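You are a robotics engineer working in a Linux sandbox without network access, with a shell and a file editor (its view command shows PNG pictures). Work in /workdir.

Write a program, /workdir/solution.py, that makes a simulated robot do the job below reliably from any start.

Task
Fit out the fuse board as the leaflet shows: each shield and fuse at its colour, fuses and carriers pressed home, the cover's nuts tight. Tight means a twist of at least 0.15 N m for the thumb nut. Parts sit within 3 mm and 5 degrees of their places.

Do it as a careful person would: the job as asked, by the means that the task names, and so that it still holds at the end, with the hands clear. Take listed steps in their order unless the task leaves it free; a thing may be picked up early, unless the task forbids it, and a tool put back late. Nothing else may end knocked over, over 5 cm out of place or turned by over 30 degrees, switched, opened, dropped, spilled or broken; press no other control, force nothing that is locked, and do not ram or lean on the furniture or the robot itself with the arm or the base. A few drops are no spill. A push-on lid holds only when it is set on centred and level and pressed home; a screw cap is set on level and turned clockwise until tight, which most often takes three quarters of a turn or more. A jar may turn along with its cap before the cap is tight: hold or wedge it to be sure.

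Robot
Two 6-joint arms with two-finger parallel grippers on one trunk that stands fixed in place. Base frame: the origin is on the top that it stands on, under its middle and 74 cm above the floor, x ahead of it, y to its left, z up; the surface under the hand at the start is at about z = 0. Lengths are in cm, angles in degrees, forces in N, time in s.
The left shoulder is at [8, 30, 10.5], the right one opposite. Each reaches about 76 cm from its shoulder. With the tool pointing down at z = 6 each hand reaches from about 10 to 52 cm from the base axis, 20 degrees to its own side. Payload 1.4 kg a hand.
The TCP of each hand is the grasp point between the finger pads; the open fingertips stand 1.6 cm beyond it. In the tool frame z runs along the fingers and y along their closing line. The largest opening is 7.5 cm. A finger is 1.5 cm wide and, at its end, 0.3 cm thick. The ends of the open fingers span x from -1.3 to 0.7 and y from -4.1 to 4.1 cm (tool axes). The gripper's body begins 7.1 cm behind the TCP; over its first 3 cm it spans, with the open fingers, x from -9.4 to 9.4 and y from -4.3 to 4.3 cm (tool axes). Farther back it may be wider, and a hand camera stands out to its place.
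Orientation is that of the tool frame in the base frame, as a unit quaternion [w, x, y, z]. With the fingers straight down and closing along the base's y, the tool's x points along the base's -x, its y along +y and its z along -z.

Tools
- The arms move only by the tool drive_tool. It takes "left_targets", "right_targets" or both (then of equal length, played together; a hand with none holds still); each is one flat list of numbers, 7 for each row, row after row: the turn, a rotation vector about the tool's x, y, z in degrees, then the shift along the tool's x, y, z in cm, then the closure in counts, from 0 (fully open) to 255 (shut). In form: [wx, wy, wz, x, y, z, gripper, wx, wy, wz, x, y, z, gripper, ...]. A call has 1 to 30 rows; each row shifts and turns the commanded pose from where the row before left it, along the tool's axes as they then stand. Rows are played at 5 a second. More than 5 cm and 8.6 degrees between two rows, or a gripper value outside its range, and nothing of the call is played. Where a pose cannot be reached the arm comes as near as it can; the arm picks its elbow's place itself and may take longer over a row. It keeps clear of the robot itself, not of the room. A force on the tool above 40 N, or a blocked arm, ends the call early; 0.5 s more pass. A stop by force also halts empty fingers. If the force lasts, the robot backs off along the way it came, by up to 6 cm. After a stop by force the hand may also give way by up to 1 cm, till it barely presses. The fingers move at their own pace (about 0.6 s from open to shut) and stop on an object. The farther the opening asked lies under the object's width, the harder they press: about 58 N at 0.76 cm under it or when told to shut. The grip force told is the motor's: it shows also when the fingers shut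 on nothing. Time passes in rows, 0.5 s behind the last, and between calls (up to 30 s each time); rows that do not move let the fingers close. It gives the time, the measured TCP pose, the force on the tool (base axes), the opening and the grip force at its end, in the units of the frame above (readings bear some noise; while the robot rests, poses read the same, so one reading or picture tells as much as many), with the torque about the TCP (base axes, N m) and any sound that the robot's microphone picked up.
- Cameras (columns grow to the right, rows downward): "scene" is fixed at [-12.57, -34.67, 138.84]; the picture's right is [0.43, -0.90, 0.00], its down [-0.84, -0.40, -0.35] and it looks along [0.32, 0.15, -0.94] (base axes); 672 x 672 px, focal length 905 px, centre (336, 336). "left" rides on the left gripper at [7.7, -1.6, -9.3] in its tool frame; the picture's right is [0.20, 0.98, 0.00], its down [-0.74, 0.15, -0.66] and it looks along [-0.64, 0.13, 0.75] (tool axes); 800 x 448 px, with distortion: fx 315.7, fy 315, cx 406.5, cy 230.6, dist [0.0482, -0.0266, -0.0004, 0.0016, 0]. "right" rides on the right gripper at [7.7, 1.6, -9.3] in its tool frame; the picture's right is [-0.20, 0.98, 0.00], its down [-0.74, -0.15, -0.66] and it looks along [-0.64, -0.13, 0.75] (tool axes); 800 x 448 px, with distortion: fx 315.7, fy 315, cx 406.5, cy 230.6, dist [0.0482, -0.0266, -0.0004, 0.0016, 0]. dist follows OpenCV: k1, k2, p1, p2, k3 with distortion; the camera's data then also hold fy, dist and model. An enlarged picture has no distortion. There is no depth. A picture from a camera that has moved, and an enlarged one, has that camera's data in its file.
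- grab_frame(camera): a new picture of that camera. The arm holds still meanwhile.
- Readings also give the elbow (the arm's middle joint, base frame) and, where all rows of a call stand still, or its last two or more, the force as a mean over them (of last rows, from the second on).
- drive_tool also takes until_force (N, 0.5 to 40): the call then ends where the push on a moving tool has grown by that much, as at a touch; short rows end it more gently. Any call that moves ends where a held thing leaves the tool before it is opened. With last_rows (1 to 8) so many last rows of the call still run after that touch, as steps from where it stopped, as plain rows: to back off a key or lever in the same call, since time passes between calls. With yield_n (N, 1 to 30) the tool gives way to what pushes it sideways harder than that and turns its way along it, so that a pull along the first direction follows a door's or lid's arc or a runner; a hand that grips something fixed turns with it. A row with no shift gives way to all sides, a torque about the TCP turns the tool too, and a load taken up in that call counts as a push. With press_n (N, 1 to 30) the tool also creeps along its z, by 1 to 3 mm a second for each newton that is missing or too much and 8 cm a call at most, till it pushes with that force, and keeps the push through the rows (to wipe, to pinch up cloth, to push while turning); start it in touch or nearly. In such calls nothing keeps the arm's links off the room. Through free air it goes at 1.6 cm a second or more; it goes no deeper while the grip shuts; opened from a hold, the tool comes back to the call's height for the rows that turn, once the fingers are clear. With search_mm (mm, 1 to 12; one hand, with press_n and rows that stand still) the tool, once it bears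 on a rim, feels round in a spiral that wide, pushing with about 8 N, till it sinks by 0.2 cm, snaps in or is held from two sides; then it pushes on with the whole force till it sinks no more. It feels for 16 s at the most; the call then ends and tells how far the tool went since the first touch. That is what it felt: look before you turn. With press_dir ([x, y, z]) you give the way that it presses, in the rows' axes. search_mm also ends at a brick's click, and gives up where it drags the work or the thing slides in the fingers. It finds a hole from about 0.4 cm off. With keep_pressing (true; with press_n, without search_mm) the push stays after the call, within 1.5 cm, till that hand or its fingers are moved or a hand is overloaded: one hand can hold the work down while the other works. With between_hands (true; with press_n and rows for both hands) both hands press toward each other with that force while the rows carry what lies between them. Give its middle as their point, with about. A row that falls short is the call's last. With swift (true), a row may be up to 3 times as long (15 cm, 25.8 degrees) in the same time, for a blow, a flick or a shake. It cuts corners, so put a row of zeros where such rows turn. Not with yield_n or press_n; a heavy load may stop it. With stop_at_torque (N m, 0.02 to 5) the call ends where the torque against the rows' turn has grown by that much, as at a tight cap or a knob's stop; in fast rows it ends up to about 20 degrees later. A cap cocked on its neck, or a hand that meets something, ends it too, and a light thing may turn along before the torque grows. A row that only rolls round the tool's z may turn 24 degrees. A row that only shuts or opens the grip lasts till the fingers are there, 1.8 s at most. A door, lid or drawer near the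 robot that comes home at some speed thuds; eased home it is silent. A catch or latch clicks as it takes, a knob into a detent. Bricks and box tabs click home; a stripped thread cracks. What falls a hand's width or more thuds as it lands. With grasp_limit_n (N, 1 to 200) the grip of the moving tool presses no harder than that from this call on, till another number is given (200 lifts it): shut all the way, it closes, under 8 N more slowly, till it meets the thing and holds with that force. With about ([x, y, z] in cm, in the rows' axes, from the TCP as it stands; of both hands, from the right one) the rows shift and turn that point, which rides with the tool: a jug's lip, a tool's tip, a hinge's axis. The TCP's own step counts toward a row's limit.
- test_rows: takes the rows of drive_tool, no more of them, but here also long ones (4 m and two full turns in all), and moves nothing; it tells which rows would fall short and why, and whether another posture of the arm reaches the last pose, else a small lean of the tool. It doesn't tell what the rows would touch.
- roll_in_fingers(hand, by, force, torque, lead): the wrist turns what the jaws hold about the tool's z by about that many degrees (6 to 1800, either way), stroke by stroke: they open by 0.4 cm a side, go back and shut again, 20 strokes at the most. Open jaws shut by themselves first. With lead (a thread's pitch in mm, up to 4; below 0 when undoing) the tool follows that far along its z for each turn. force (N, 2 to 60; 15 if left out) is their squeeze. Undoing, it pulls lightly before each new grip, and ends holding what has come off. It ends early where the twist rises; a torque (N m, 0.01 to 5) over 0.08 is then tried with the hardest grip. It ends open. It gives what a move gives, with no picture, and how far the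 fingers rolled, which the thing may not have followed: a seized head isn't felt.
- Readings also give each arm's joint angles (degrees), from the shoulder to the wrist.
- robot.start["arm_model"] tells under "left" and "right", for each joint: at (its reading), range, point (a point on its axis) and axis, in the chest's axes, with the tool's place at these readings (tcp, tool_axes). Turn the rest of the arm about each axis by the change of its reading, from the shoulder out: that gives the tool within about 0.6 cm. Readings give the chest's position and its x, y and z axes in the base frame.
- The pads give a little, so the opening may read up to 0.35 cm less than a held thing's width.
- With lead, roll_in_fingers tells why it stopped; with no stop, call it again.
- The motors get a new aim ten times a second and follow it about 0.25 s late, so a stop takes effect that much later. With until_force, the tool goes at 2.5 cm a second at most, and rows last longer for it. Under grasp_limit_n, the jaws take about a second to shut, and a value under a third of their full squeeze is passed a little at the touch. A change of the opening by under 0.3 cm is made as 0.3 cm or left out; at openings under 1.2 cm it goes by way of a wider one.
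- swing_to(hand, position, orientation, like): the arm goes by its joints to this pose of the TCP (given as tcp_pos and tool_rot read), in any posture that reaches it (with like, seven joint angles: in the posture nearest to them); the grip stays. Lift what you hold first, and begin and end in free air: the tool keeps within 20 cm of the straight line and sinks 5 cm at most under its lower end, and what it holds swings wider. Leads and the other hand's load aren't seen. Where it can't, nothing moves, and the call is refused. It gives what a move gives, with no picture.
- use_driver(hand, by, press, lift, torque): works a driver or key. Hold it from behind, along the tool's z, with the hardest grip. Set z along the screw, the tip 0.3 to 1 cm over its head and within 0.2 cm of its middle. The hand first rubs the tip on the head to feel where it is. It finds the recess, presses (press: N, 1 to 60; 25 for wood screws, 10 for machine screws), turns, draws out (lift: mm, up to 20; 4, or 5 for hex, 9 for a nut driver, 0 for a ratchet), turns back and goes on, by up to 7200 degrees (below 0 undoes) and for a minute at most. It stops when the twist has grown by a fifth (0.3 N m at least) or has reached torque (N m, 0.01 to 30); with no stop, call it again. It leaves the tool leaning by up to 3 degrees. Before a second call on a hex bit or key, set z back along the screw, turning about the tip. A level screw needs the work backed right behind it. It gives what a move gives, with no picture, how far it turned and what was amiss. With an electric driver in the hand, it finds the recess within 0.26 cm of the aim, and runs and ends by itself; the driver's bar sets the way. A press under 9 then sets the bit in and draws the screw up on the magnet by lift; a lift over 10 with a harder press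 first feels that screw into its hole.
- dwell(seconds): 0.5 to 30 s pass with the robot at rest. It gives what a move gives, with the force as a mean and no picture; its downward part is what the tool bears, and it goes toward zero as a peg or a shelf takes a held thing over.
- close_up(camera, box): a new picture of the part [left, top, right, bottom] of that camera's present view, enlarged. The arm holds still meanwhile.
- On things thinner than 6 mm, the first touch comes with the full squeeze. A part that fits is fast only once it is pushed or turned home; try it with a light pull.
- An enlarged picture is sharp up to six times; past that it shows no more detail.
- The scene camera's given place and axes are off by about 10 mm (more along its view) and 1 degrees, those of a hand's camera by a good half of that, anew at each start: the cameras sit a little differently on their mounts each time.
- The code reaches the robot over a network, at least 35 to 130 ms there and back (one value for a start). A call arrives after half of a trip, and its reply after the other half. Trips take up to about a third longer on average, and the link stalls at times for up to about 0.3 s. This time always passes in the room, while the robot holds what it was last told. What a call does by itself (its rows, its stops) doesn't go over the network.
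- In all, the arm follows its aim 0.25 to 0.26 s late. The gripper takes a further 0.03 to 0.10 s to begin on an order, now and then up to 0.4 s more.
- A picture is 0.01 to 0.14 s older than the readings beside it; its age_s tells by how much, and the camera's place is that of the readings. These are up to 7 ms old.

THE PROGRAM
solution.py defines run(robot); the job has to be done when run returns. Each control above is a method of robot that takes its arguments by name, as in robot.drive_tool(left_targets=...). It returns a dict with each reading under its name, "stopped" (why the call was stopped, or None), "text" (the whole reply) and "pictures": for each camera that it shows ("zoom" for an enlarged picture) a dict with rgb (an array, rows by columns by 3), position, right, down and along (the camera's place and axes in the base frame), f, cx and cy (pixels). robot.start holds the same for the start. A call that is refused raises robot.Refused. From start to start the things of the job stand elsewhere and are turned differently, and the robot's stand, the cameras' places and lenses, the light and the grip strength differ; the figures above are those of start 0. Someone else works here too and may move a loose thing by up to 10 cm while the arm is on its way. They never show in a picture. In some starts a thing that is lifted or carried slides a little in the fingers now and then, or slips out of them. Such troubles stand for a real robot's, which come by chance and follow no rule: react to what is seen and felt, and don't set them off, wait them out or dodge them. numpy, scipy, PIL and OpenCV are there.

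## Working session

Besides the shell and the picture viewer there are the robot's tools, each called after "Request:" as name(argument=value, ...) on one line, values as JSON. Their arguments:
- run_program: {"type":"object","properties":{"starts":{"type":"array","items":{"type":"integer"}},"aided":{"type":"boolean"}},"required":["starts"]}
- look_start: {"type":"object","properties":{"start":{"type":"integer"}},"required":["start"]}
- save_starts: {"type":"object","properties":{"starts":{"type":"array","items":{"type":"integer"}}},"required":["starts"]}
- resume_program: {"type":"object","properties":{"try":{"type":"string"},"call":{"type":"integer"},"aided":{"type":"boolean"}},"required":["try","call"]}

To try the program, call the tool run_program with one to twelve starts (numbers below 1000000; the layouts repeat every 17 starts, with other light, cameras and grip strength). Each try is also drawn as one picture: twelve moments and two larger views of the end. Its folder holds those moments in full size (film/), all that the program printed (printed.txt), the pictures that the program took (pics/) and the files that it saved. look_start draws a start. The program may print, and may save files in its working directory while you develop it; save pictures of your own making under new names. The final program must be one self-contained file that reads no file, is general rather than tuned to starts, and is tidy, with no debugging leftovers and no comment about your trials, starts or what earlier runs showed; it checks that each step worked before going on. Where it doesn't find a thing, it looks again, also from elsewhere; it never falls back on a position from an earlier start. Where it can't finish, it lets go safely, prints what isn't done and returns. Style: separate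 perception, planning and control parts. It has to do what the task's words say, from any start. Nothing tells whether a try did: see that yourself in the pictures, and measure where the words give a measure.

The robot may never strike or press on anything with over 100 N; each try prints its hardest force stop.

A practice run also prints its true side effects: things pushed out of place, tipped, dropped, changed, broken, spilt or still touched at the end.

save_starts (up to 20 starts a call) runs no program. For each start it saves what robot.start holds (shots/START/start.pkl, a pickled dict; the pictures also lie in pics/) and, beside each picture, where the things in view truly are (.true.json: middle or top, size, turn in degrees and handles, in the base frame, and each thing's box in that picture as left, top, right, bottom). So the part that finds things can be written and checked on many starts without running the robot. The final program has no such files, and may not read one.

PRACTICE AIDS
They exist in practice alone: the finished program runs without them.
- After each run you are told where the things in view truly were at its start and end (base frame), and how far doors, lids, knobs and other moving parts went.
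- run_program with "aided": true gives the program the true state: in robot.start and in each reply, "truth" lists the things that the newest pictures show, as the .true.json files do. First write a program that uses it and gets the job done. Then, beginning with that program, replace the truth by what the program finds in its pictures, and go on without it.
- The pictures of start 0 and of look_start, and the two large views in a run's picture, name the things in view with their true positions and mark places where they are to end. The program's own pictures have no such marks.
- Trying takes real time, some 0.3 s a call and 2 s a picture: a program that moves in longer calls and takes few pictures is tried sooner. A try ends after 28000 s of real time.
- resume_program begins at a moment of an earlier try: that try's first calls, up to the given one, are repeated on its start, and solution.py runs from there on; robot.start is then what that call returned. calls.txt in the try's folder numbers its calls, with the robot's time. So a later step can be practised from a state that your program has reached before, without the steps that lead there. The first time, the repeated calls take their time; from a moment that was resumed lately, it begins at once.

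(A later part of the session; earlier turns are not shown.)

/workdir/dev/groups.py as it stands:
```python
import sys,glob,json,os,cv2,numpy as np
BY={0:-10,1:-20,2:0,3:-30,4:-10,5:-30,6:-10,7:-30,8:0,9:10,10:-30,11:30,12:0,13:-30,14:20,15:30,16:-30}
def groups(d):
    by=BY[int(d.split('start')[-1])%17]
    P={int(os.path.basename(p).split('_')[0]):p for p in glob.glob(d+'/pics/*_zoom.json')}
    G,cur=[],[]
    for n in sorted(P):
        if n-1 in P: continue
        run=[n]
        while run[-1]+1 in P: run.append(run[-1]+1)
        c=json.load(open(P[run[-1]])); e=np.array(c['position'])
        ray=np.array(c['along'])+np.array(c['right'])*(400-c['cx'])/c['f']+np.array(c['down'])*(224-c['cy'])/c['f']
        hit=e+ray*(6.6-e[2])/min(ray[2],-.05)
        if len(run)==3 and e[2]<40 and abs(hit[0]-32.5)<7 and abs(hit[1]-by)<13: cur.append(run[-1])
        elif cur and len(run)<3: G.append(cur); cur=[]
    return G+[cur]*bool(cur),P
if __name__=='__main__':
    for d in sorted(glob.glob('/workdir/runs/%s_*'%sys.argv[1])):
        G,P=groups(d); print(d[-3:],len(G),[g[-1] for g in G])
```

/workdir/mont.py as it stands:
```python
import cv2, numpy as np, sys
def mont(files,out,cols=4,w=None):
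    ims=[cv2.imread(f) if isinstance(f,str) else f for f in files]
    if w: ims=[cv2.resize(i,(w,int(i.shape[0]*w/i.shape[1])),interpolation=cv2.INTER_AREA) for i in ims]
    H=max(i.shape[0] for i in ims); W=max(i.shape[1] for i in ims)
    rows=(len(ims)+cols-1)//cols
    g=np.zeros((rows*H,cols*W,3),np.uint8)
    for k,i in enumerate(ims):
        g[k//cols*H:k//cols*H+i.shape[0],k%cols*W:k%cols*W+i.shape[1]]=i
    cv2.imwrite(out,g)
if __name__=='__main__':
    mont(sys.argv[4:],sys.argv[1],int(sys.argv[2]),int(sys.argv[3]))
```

```bash
cd /workdir && cmp solution.py sol_v086.py && echo same && python3 dev/groups.py 086 && cat dev/fm.py && cat dev/pm.py
```

```text
same
191 15 [129, 183, 234, 320, 413, 565, 652, 791, 891, 971, 1039, 1131, 1228, 1568, 1838]
192 14 [130, 188, 245, 302, 448, 528, 613, 736, 803, 863, 923, 1017, 1306, 1515]
193 16 [130, 274, 330, 419, 659, 795, 957, 1037, 1169, 1296, 1360, 1423, 1482, 1624, 1913, 2149]
194 14 [129, 192, 244, 293, 423, 560, 646, 732, 796, 859, 923, 1004, 1262, 1439]
195 14 [126, 187, 245, 300, 434, 593, 763, 906, 972, 1048, 1116, 1290, 1553, 1811]
196 15 [99, 127, 189, 244, 300, 468, 553, 696, 792, 867, 931, 995, 1104, 1372, 1675]
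197 14 [125, 197, 290, 450, 581, 668, 788, 877, 970, 1033, 1093, 1174, 1428, 1628]
198 15 [96, 129, 194, 309, 392, 524, 652, 732, 813, 877, 944, 1008, 1071, 1301, 1512]
199 15 [123, 179, 238, 286, 410, 499, 584, 727, 789, 895, 959, 1317, 1431, 1668, 1907]
200 14 [129, 212, 269, 347, 452, 568, 652, 736, 796, 859, 973, 1176, 1434, 1670]
201 14 [162, 221, 275, 370, 468, 553, 635, 728, 789, 850, 920, 1056, 1366, 1554]
202 14 [122, 184, 279, 374, 456, 544, 620, 704, 768, 826, 897, 1127, 1357, 1551]
import sys,glob,os
sys.path.insert(0,'/workdir')
from mont import mont
import cv2
L={174:[603,689,815,902],175:[513,599,682,813],176:[394,478,611,746],177:[422,504,582,669],178:[406,623,769,926],179:[394,480,555,639],180:[456,544,662,748],181:[484,565,644,736],182:[450,530,688,826],183:[367,549,626,709]}
ks=list(L)
for part,kk in enumerate([ks[:5],ks[5:]]):
    ims=[]
    for k in kk:
        for n in L[k]:
            f=[p for p in glob.glob('runs/080_start%d/pics/*_zoom.png'%k) if int(os.path.basename(p).split('_')[0])==n][0]
            im=cv2.imread(f); cv2.putText(im,'%d %d'%(k,n),(10,35),0,1.1,(0,0,255),3); ims.append(im)
    mont(ims,'v/f%d.png'%part,4,480)
import sys,glob,os
sys.path.insert(0,'/workdir')
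from mont import mont
import cv2
d=sys.argv[1]; out=sys.argv[2]; cols=int(sys.argv[3]); w=int(sys.argv[4])
P={int(os.path.basename(p).split('_')[0]):p for p in glob.glob('/workdir/runs/%s/pics/*.png'%d)}
ims=[]
for n in map(int,sys.argv[5:]):
    im=cv2.imread(P[n]); im=cv2.resize(im,(800,448)) if im.shape[1]!=800 else im
    cv2.putText(im,'%d'%n,(10,40),0,1.4,(0,0,255),3); ims.append(im)
mont(ims,'/workdir/v/'+out,cols,w)
```

```bash
cd /workdir && cat > dev/fm2.py <<'E'
import sys,glob,os
sys.path.insert(0,'/workdir')
from mont import mont
import cv2
L={191:[413,565,652,791],192:[448,528,613,736],193:[659,795,957,1037,1169],194:[423,560,646,732],195:[434,593,763,906],196:[468,553,696,792],197:[581,668,788,877],198:[524,652,732,813],199:[410,499,584,727],200:[452,568,652,736],201:[468,553,635,728],202:[456,544,620,704]}
ks=list(L)
for part,kk in enumerate([ks[:4],ks[4:8],ks[8:]]):
    ims=[]
    for k in kk:
        for n in L[k][-4:]:
            f=[p for p in glob.glob('runs/086_start%d/pics/*_zoom.png'%k) if int(os.path.basename(p).split('_')[0])==n][0]
            im=cv2.imread(f); cv2.putText(im,'%d %d'%(k,n),(10,35),0,1.1,(0,0,255),3); ims.append(im)
    mont(ims,'v/g%d.png'%part,4,480)
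E
python3 dev/fm2.py; ls runs/086_start193; grep -v '^$' runs/086_start193/printed.txt | head -40
```

```text
calls.txt
film
film.png
pics
printed.txt
solution.py
Trying again: the white fuse won't start in its clips
Trying again: the white fuse isn't home
Trying again: the right arm can't reach along a line
Trying again: the fingers didn't get hold of the white fuse
Trying again: the fingers didn't get hold of the white fuse
Trying again: the left arm can't reach along a line
Trying again: the left arm can't reach along a line
The fuse board is fitted out.
```

View /workdir/v/g0.png

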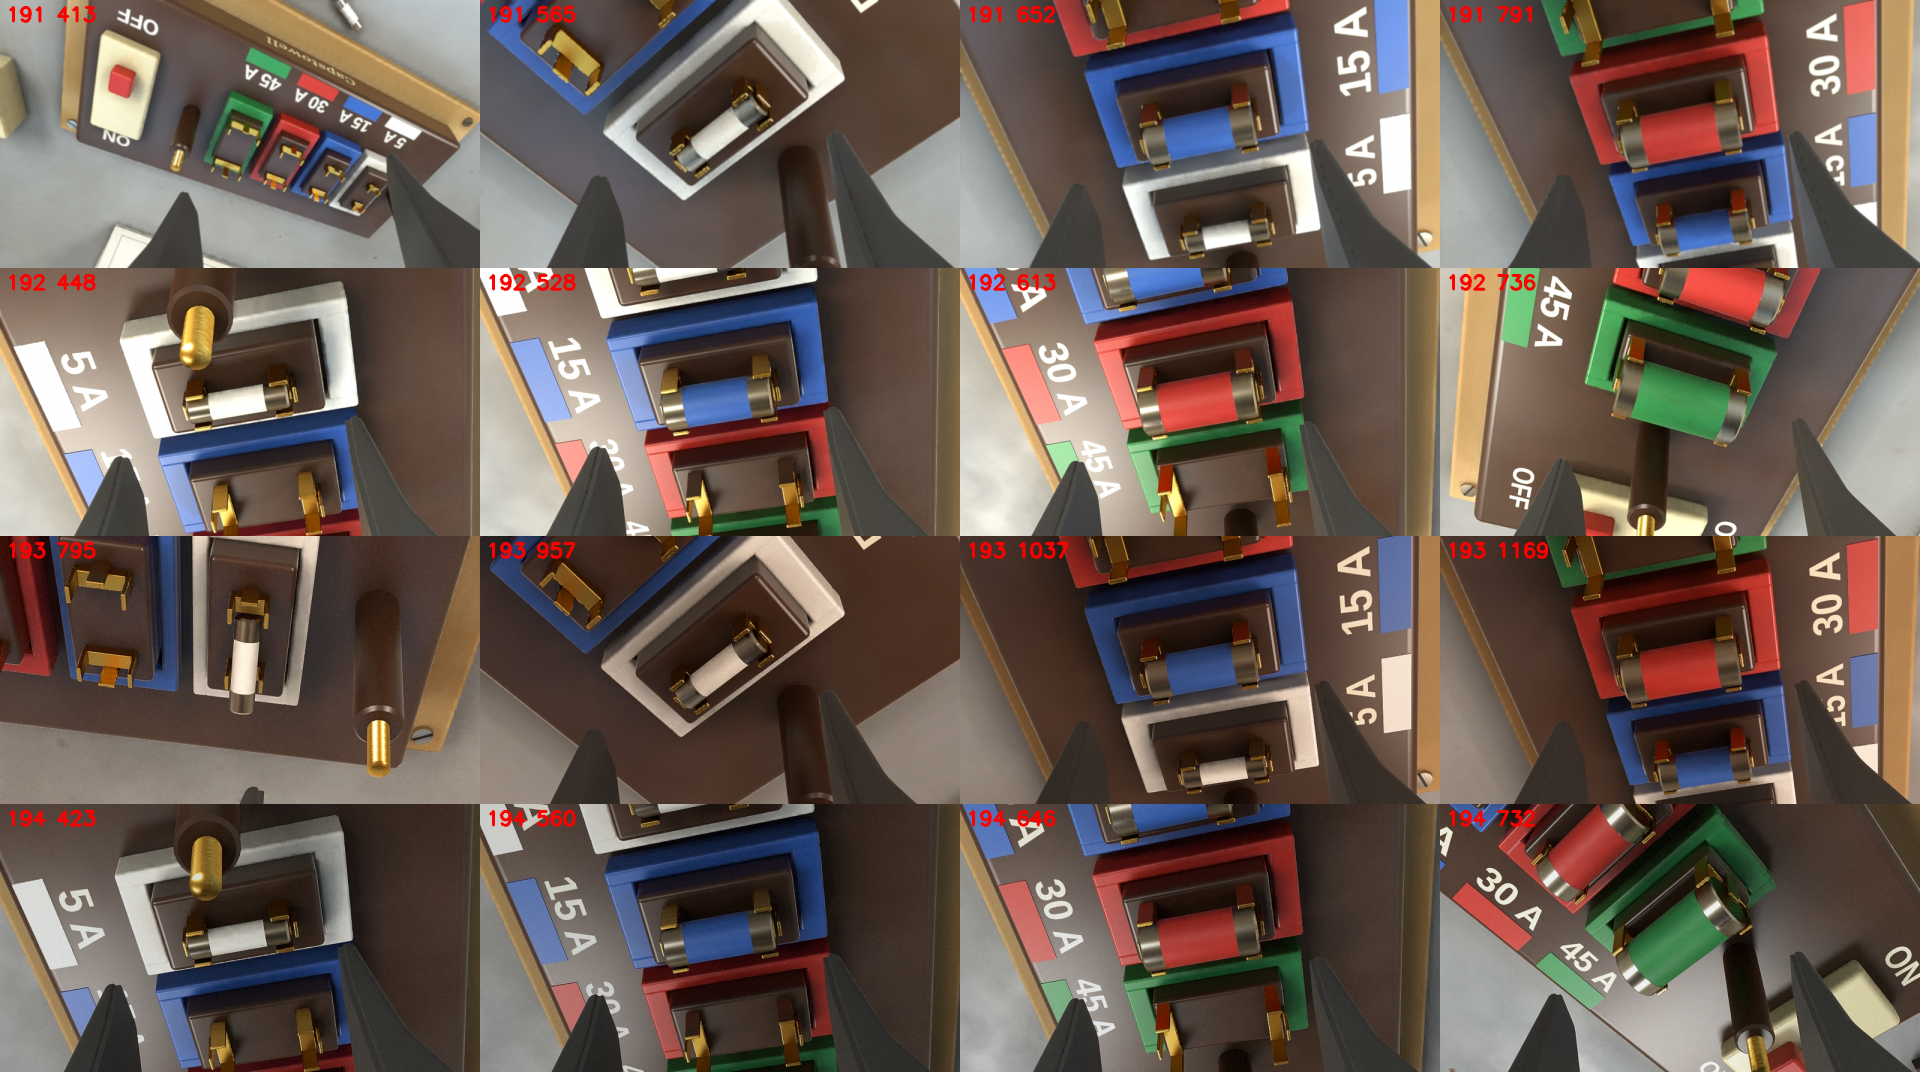

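```bash
cd /workdir && python3 dev/pm.py 086_start191 a.png 2 600 891 971 && python3 dev/pm.py 086_start193 b.png 2 600 1296 1360 && python3 -c "
import cv2,numpy as np
a=cv2.imread('v/a.png');b=cv2.imread('v/b.png');cv2.imwrite('v/c.png',np.vstack([a,b]))"
```

```text
(no output)
```

View /workdir/v/c.png

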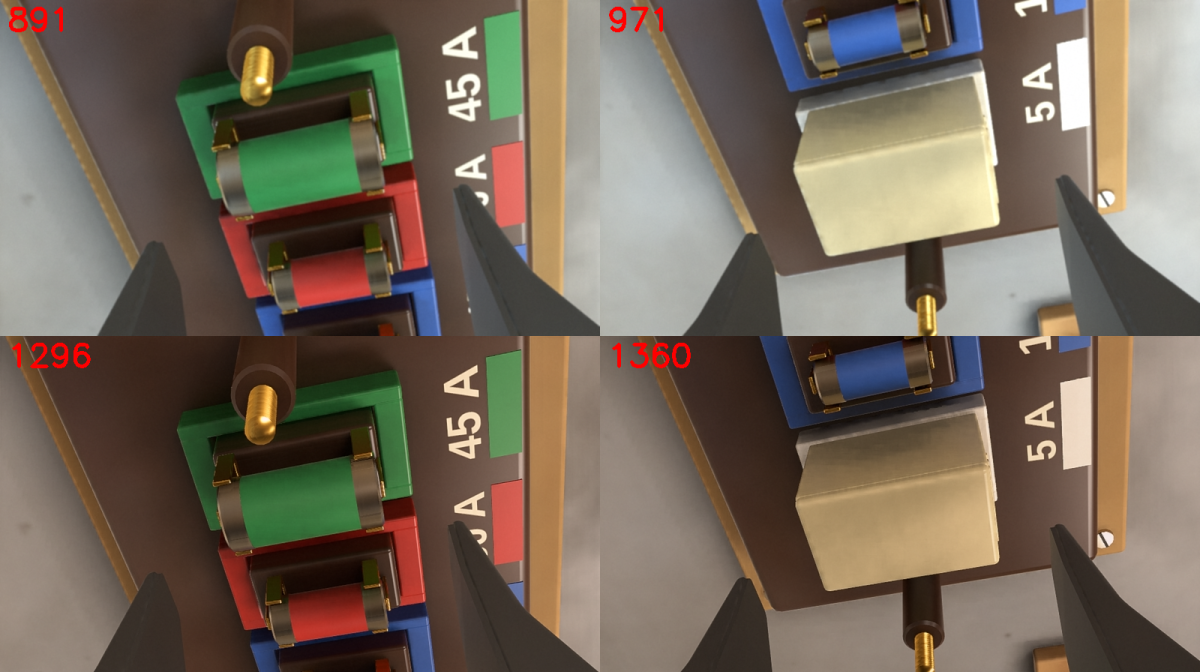

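View /workdir/v/g1.png

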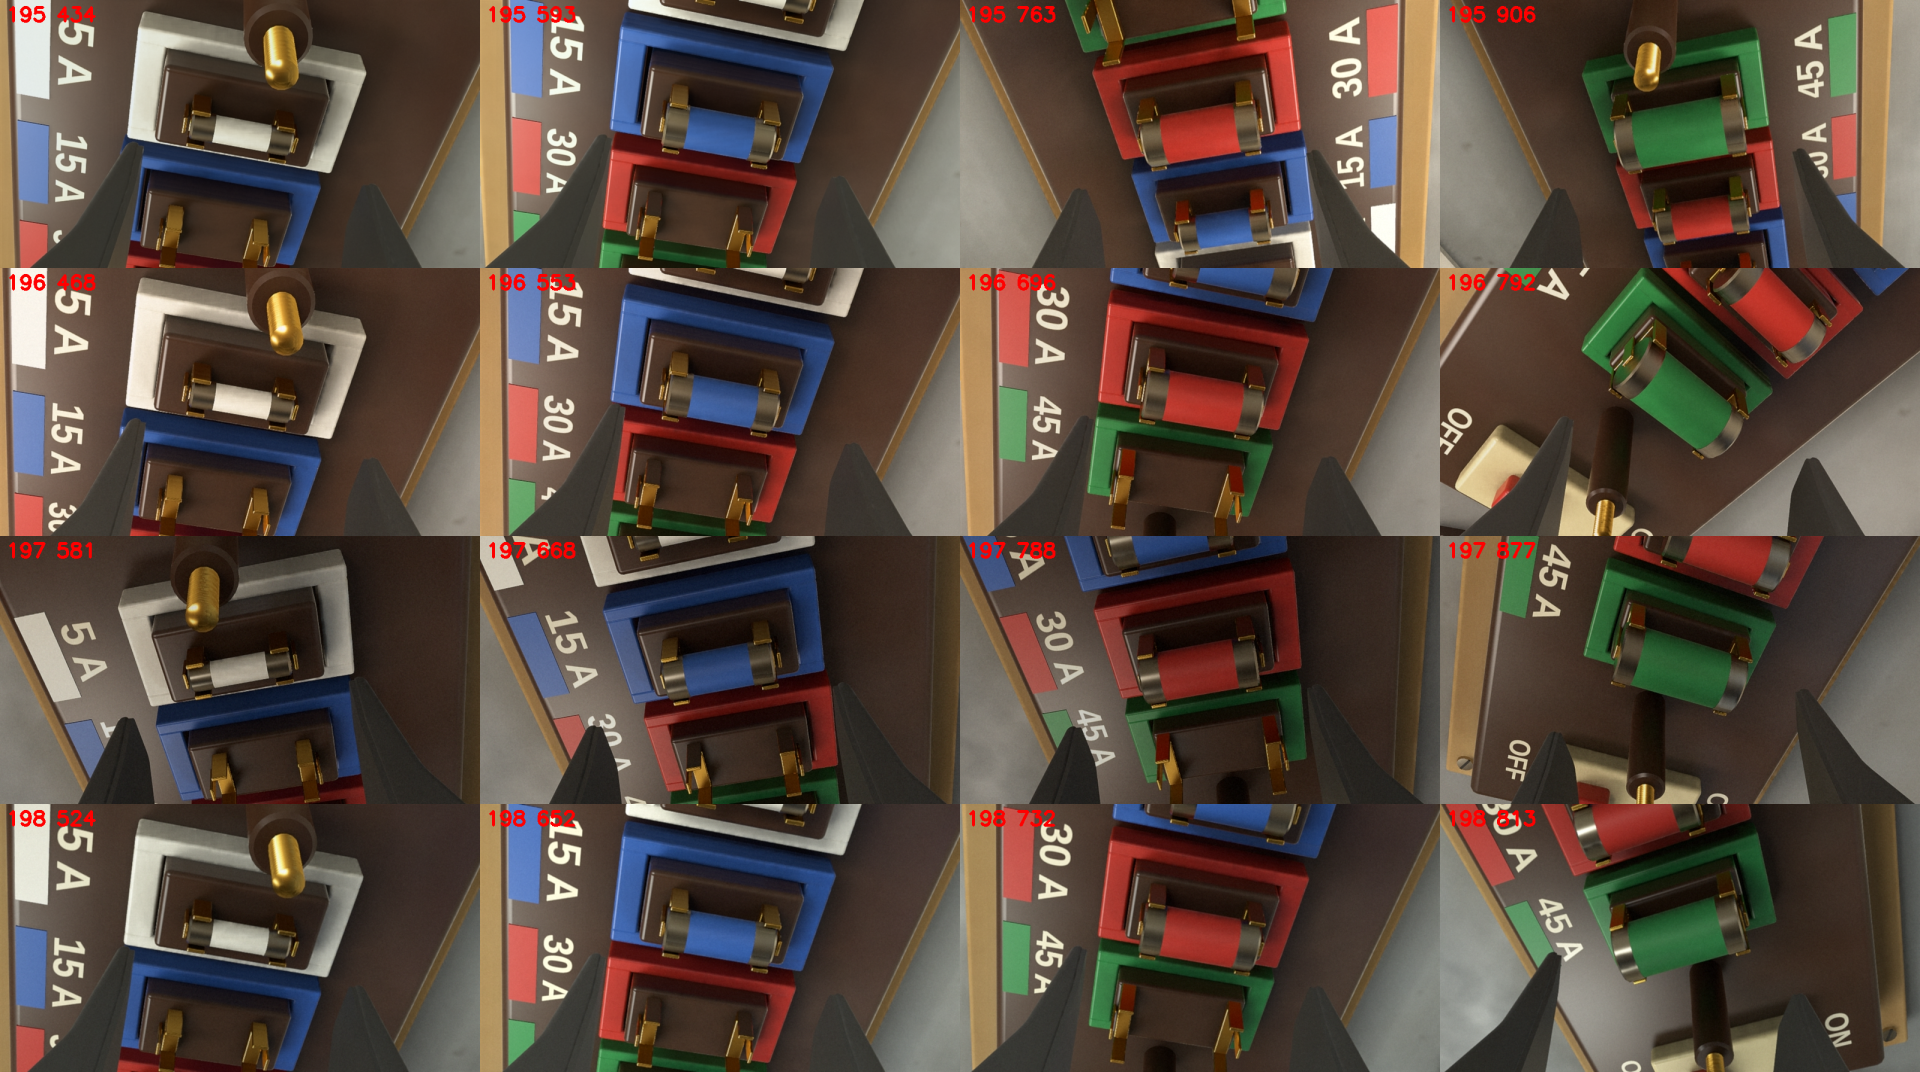

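View /workdir/v/g2.png

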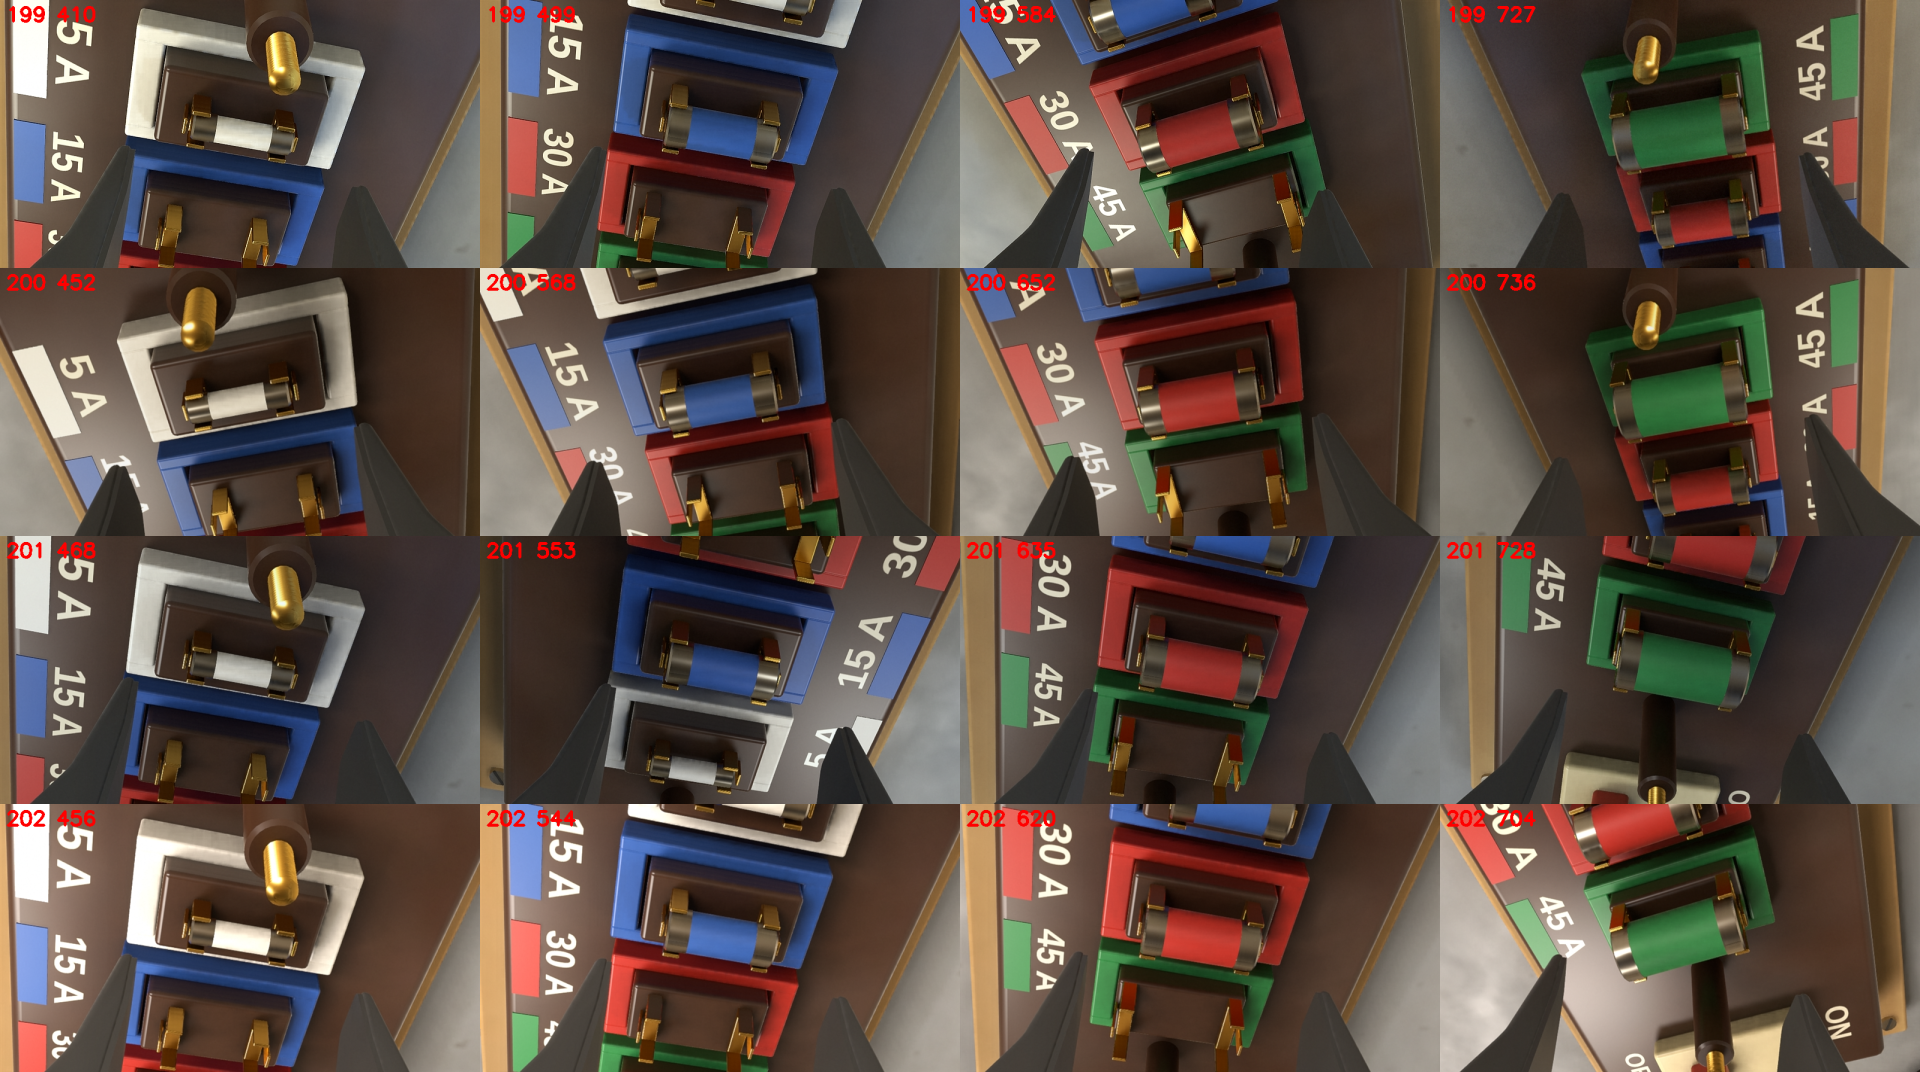

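Request:
run_program(starts=[203,204,205,206,207], aided=false)

```text
start 203: the program ran to its end; ended at 1935 s after 1509 calls; force stops 0; side effects: none; picture: runs/087_start203/film.png
truly, at the start (base frame, cm): white fuse shield middle [51.6, 3.0, 0.5], turned 85.0 degrees; blue fuse shield middle [37.9, -13.6, 0.5], turned -110.0 degrees; red fuse shield middle [36.1, 13.2, 0.5], turned -10.0 degrees; green fuse shield middle [38.1, -3.8, 0.5], turned -77.0 degrees; fuse cover middle [55.1, -55.4, 2.6], turned -18.0 degrees; white cartridge fuse middle [30.8, 0.4, 0.3], turned 161.0 degrees; blue cartridge fuse middle [17.0, -20.5, 0.5], turned -32.0 degrees; red cartridge fuse middle [13.7, -0.2, 0.6], turned -37.0 degrees; green cartridge fuse middle [32.1, -1.9, 0.8], turned -22.0 degrees; fuse carrier middle [11.8, -46.1, 1.6], turned 88.0 degrees; fuse carrier middle [34.6, -53.8, 1.6], turned 104.0 degrees; fuse carrier middle [41.4, -53.2, 1.6], turned -18.0 degrees; fuse carrier middle [8.0, -59.8, 1.6], turned -144.0 degrees; thumb nut middle [38.7, 20.2, 0.7], turned 167.0 degrees; thumb nut middle [16.6, 15.2, 0.7], turned 16.0 degrees; fuse board leaflet middle [52.9, -23.2, 13.3], turned -89.0 degrees
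truly, at the end (base frame, cm): white fuse shield middle [32.5, -25.0, 4.7], turned -90.0 degrees; red fuse shield middle [32.5, -31.7, 4.7], turned 90.0 degrees; green fuse shield middle [32.5, -35.1, 4.7], turned 90.0 degrees; fuse cover middle [32.5, -30.0, 8.3], turned -91.0 degrees; fuse carrier middle [32.5, -35.1, 6.8], turned 90.0 degrees; fuse carrier middle [32.5, -28.3, 6.8], turned 90.0 degrees; fuse carrier middle [32.5, -31.7, 6.8], turned -90.0 degrees; fuse carrier middle [32.5, -24.9, 6.8], turned 90.0 degrees; thumb nut middle [32.5, -38.3, 9.8], turned 65.0 degrees; thumb nut middle [32.5, -21.7, 9.8], turned 110.0 degrees
Trying again: the carrier isn't where it was
The fuse board is fitted out.

start 204: the program ran to its end; ended at 2755 s after 2136 calls; force stops 0; side effects: none; picture: runs/087_start204/film.png
truly, at the start (base frame, cm): white fuse shield middle [58.0, 8.9, 0.5], turned -147.0 degrees; blue fuse shield middle [41.4, 16.0, 0.5], turned 178.0 degrees; red fuse shield middle [39.6, 28.8, 0.5], turned -10.0 degrees; green fuse shield middle [46.2, 7.9, 0.5], turned -134.0 degrees; fuse cover middle [37.6, -43.1, 2.6], turned -67.0 degrees; white cartridge fuse middle [36.3, 10.3, 0.3], turned -61.0 degrees; blue cartridge fuse middle [23.4, 13.6, 0.5], turned 46.0 degrees; red cartridge fuse middle [13.7, 6.6, 1.9], turned -72.0 degrees; green cartridge fuse middle [15.9, -0.3, 2.1], turned -72.0 degrees; fuse carrier middle [16.3, -21.5, 1.6], turned -162.0 degrees; fuse carrier middle [22.5, -35.8, 1.6], turned -54.0 degrees; fuse carrier middle [21.8, -42.5, 1.6], turned 97.0 degrees; fuse carrier middle [20.1, -49.6, 1.6], turned -111.0 degrees; thumb nut middle [18.5, 25.1, 0.7], turned 136.0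 degrees; thumb nut middle [11.6, 23.8, 0.7], turned -113.0 degrees; fuse board leaflet middle [61.1, -21.4, 13.3], turned -80.0 degrees
truly, at the end (base frame, cm): white fuse shield middle [32.5, -5.0, 4.7], turned 90.0 degrees; blue fuse shield middle [32.5, -8.3, 4.7], turned 90.0 degrees; red fuse shield middle [32.6, -11.7, 4.7], turned -90.0 degrees; green fuse shield middle [32.6, -15.1, 4.7], turned 90.0 degrees; fuse cover middle [32.6, -10.0, 8.3], turned -90.0 degrees; fuse carrier middle [32.5, -15.1, 6.8], turned 90.0 degrees; fuse carrier middle [32.5, -4.9, 6.8], turned 90.0 degrees; fuse carrier middle [32.5, -8.3, 6.8], turned -90.0 degrees; fuse carrier middle [32.5, -11.7, 6.8], turned 90.0 degrees; thumb nut middle [32.5, -1.7, 9.8], turned -51.0 degrees; thumb nut middle [32.5, -18.3, 9.8], turned -109.0 degrees
Trying again: the fingers didn't get hold of the white shield
Trying again: the white shield won't go on
Trying again: the white shield won't go on
The fuse board is fitted out.

start 205: the program ran to its end; ended at 2037 s after 1520 calls; force stops 0; side effects: none; picture: runs/087_start205/film.png
truly, at the start (base frame, cm): white fuse shield middle [42.6, 10.2, 0.5], turned -86.0 degrees; blue fuse shield middle [34.9, -2.0, 0.5], turned 43.0 degrees; red fuse shield middle [50.5, 12.5, 0.5], turned -61.0 degrees; green fuse shield middle [33.3, 6.9, 0.5], turned -78.0 degrees; fuse cover middle [46.2, -58.4, 2.6], turned 81.0 degrees; white cartridge fuse middle [41.5, 3.0, 0.3], turned -107.0 degrees; blue cartridge fuse middle [13.8, -1.8, 0.5], turned 152.0 degrees; red cartridge fuse middle [34.3, 15.0, 0.6], turned -24.0 degrees; green cartridge fuse middle [17.9, 7.2, 0.8], turned 84.0 degrees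; fuse carrier middle [19.4, -34.0, 1.6], turned -138.0 degrees; fuse carrier middle [22.1, -51.1, 1.6], turned 168.0 degrees; fuse carrier middle [29.5, -49.5, 1.6], turned -128.0 degrees; fuse carrier middle [14.8, -59.7, 1.6], turned -39.0 degrees; thumb nut middle [42.1, 26.5, 0.7], turned 63.0 degrees; thumb nut middle [10.6, 14.1, 0.7], turned 119.0 degrees; fuse board leaflet middle [62.6, -23.6, 13.3], turned -80.0 degrees
truly, at the end (base frame, cm): white fuse shield middle [32.5, -14.9, 4.7], turned -90.0 degrees; red fuse shield middle [32.5, -21.8, 4.7], turned -90.0 degrees; green fuse shield middle [32.5, -25.2, 4.7], turned -90.0 degrees; fuse cover middle [32.6, -19.9, 8.3], turned 90.0 degrees; white cartridge fuse middle [32.4, -14.9, 6.5], turned -90.0 degrees; red cartridge fuse middle [32.5, -21.7, 6.8], turned -90.0 degrees; fuse carrier middle [32.5, -25.1, 6.8], turned 90.0 degrees; fuse carrier middle [32.5, -18.3, 6.8], turned 90.0 degrees; fuse carrier middle [32.5, -14.9, 6.8], turned -90.0 degrees; fuse carrier middle [32.5, -21.7, 6.8], turned -90.0 degrees; thumb nut middle [32.5, -28.3, 9.8], turned -19.0 degrees; thumb nut middle [32.5, -11.7, 9.8], turned -142.0 degrees
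The fuse board is fitted out.

start 206: the program ran to its end; ended at 2040 s after 1613 calls; force stops 0; side effects: none; picture: runs/087_start206/film.png
truly, at the start (base frame, cm): white fuse shield middle [52.4, 21.8, 0.5], turned 101.0 degrees; blue fuse shield middle [41.4, 23.4, 0.5], turned -24.0 degrees; red fuse shield middle [27.5, 34.1, 0.5], turned 4.0 degrees; green fuse shield middle [32.7, 23.5, 0.5], turned -65.0 degrees; fuse cover middle [36.5, -30.5, 2.6], turned -90.0 degrees; white cartridge fuse middle [34.0, 32.5, 0.3], turned 20.0 degrees; blue cartridge fuse middle [27.2, 18.0, 0.5], turned 36.0 degrees; red cartridge fuse middle [18.0, 26.2, 0.6], turned -151.0 degrees; green cartridge fuse middle [11.9, 21.0, 0.8], turned -175.0 degrees; fuse carrier middle [11.9, -7.1, 1.6], turned -96.0 degrees; fuse carrier middle [24.7, -33.1, 1.6], turned 160.0 degrees; fuse carrier middle [29.9, -36.3, 1.6], turned 7.0 degrees; fuse carrier middle [16.4, -23.6, 1.6], turned -152.0 degrees; thumb nut middle [29.2, 44.9, 0.7], turned -65.0 degrees; thumb nut middle [11.5, 38.9, 0.7], turned -26.0 degrees; fuse rest middle [22.9, 22.2, 1.2], turned -86.0 degrees
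truly, at the end (base frame, cm): white fuse shield middle [32.6, 5.1, 4.7], turned 90.0 degrees; blue fuse shield middle [32.6, 1.7, 4.7], turned -90.0 degrees; red fuse shield middle [32.5, -1.6, 4.7], turned -90.0 degrees; green fuse shield middle [32.6, -5.1, 4.7], turned -90.0 degrees; fuse cover middle [32.6, -0.1, 8.3], turned -90.0 degrees; white cartridge fuse middle [32.5, 5.1, 6.5], turned -90.0 degrees; fuse carrier middle [32.5, 5.1, 6.8], turned -90.0 degrees; fuse carrier middle [32.5, 1.7, 6.8], turned -90.0 degrees; fuse carrier middle [32.5, -1.7, 6.8], turned 90.0 degrees; fuse carrier middle [32.5, -5.1, 6.8], turned -90.0 degrees; thumb nut middle [32.5, 8.3, 9.8], turned -68.0 degrees; thumb nut middle [32.5, -8.3, 9.8], turned -131.0 degrees; fuse rest middle [22.8, 22.2, 1.2], turned -87.0 degrees
Trying again: the right arm stopped: stopped in row 3 (right hand): the held thing left the tool; the commanded pose is now the measured one
The fuse board is fitted out.

start 207: the program ran to its end; ended at 1886 s after 1438 calls; force stops 0; side effects: none; picture: runs/087_start207/film.png
truly, at the start (base frame, cm): white fuse shield middle [36.1, 4.4, 0.5], turned -103.0 degrees; blue fuse shield middle [46.7, -24.5, 0.5], turned -31.0 degrees; red fuse shield middle [54.0, 5.6, 0.5], turned -73.0 degrees; green fuse shield middle [40.1, -3.1, 0.5], turned -84.0 degrees; fuse cover middle [50.6, -55.1, 2.6], turned 85.0 degrees; white cartridge fuse middle [42.5, -9.6, 0.3], turned -49.0 degrees; blue cartridge fuse middle [38.7, -13.5, 0.5], turned -50.0 degrees; red cartridge fuse middle [19.8, -1.7, 1.9], turned -122.0 degrees; green cartridge fuse middle [34.8, -9.3, 0.8], turned 110.0 degrees; fuse carrier middle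 [15.2, -43.6, 1.6], turned -43.0 degrees; fuse carrier middle [7.2, -48.7, 1.6], turned -27.0 degrees; fuse carrier middle [11.3, -62.0, 1.6], turned 99.0 degrees; fuse carrier middle [29.6, -59.8, 1.6], turned -138.0 degrees; thumb nut middle [26.9, 15.0, 0.7], turned -173.0 degrees; thumb nut middle [31.3, 11.9, 0.7], turned -40.0 degrees; fuse board leaflet middle [62.0, -21.9, 13.3], turned -88.0 degrees
truly, at the end (base frame, cm): white fuse shield middle [32.6, -24.9, 4.7], turned 90.0 degrees; blue fuse shield middle [32.5, -28.2, 4.7], turned 90.0 degrees; red fuse shield middle [32.5, -31.7, 4.7], turned -90.0 degrees; green fuse shield middle [32.6, -35.1, 4.7], turned 90.0 degrees; fuse cover middle [32.4, -30.0, 8.3], turned 90.0 degrees; fuse carrier middle [32.5, -35.1, 6.8], turned 90.0 degrees; fuse carrier middle [32.5, -24.9, 6.8], turned -90.0 degrees; fuse carrier middle [32.5, -31.7, 6.8], turned 90.0 degrees; fuse carrier middle [32.5, -28.3, 6.8], turned -90.0 degrees; thumb nut middle [32.5, -38.3, 9.8], turned 90.0 degrees; thumb nut middle [32.5, -21.7, 9.8], turned 45.0 degrees
Trying again: the red shield has gone
The fuse board is fitted out.
```

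```bash
cd /workdir && python3 dev/groups.py 087 && cmp solution.py runs/087_start207/solution.py && echo same
```

```text
203 14 [177, 254, 312, 363, 480, 566, 663, 746, 823, 893, 956, 1031, 1316, 1574]
204 18 [335, 576, 715, 761, 817, 896, 973, 1084, 1114, 1161, 1284, 1406, 1470, 1532, 1600, 1678, 1966, 2207]
205 14 [122, 187, 302, 358, 451, 593, 728, 815, 873, 933, 997, 1081, 1363, 1586]
206 14 [136, 187, 238, 316, 392, 491, 648, 788, 857, 926, 994, 1100, 1372, 1679]
207 14 [126, 173, 340, 397, 480, 567, 688, 791, 852, 912, 976, 1055, 1304, 1502]
same
```

View /workdir/runs/087_start204/film.png

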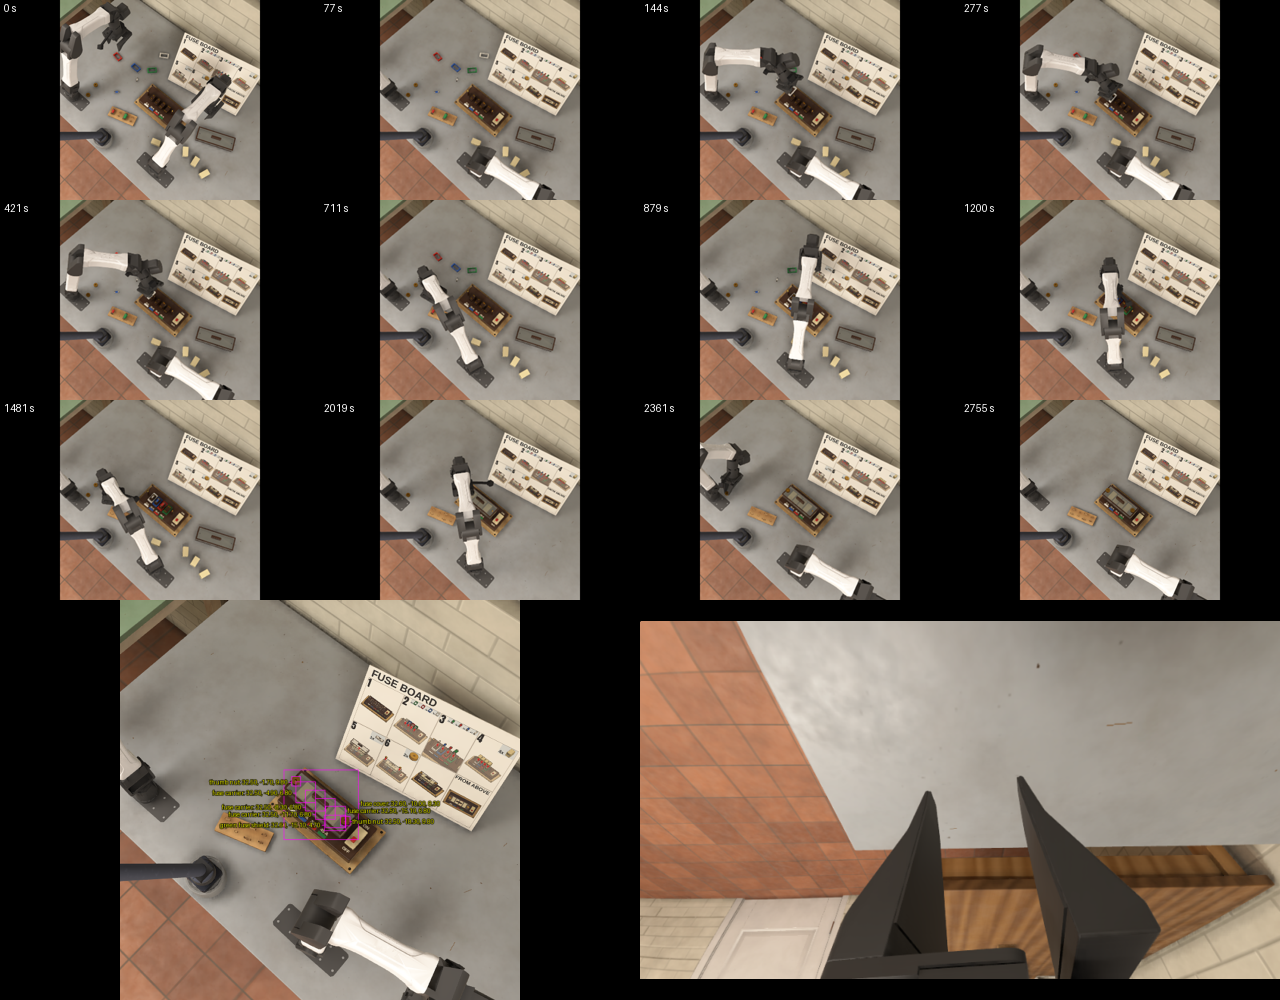

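```bash
cd /workdir && cat > dev/fm3.py <<'E'
import sys,glob,os
sys.path.insert(0,'/workdir')
from mont import mont
import cv2
L={203:[480,566,663,746],204:[973,1161,1284,1406],205:[451,593,728,815],206:[392,491,648,788],207:[480,567,688,791]}
ims=[]
for k in L:
    for n in L[k]:
        f=[p for p in glob.glob('runs/087_start%d/pics/*_zoom.png'%k) if int(os.path.basename(p).split('_')[0])==n][0]
        im=cv2.imread(f); cv2.putText(im,'%d %d'%(k,n),(10,35),0,1.1,(0,0,255),3); ims.append(im)
mont(ims,'v/h.png',4,480)
E
python3 dev/fm3.py
```

```text
(no output)
```

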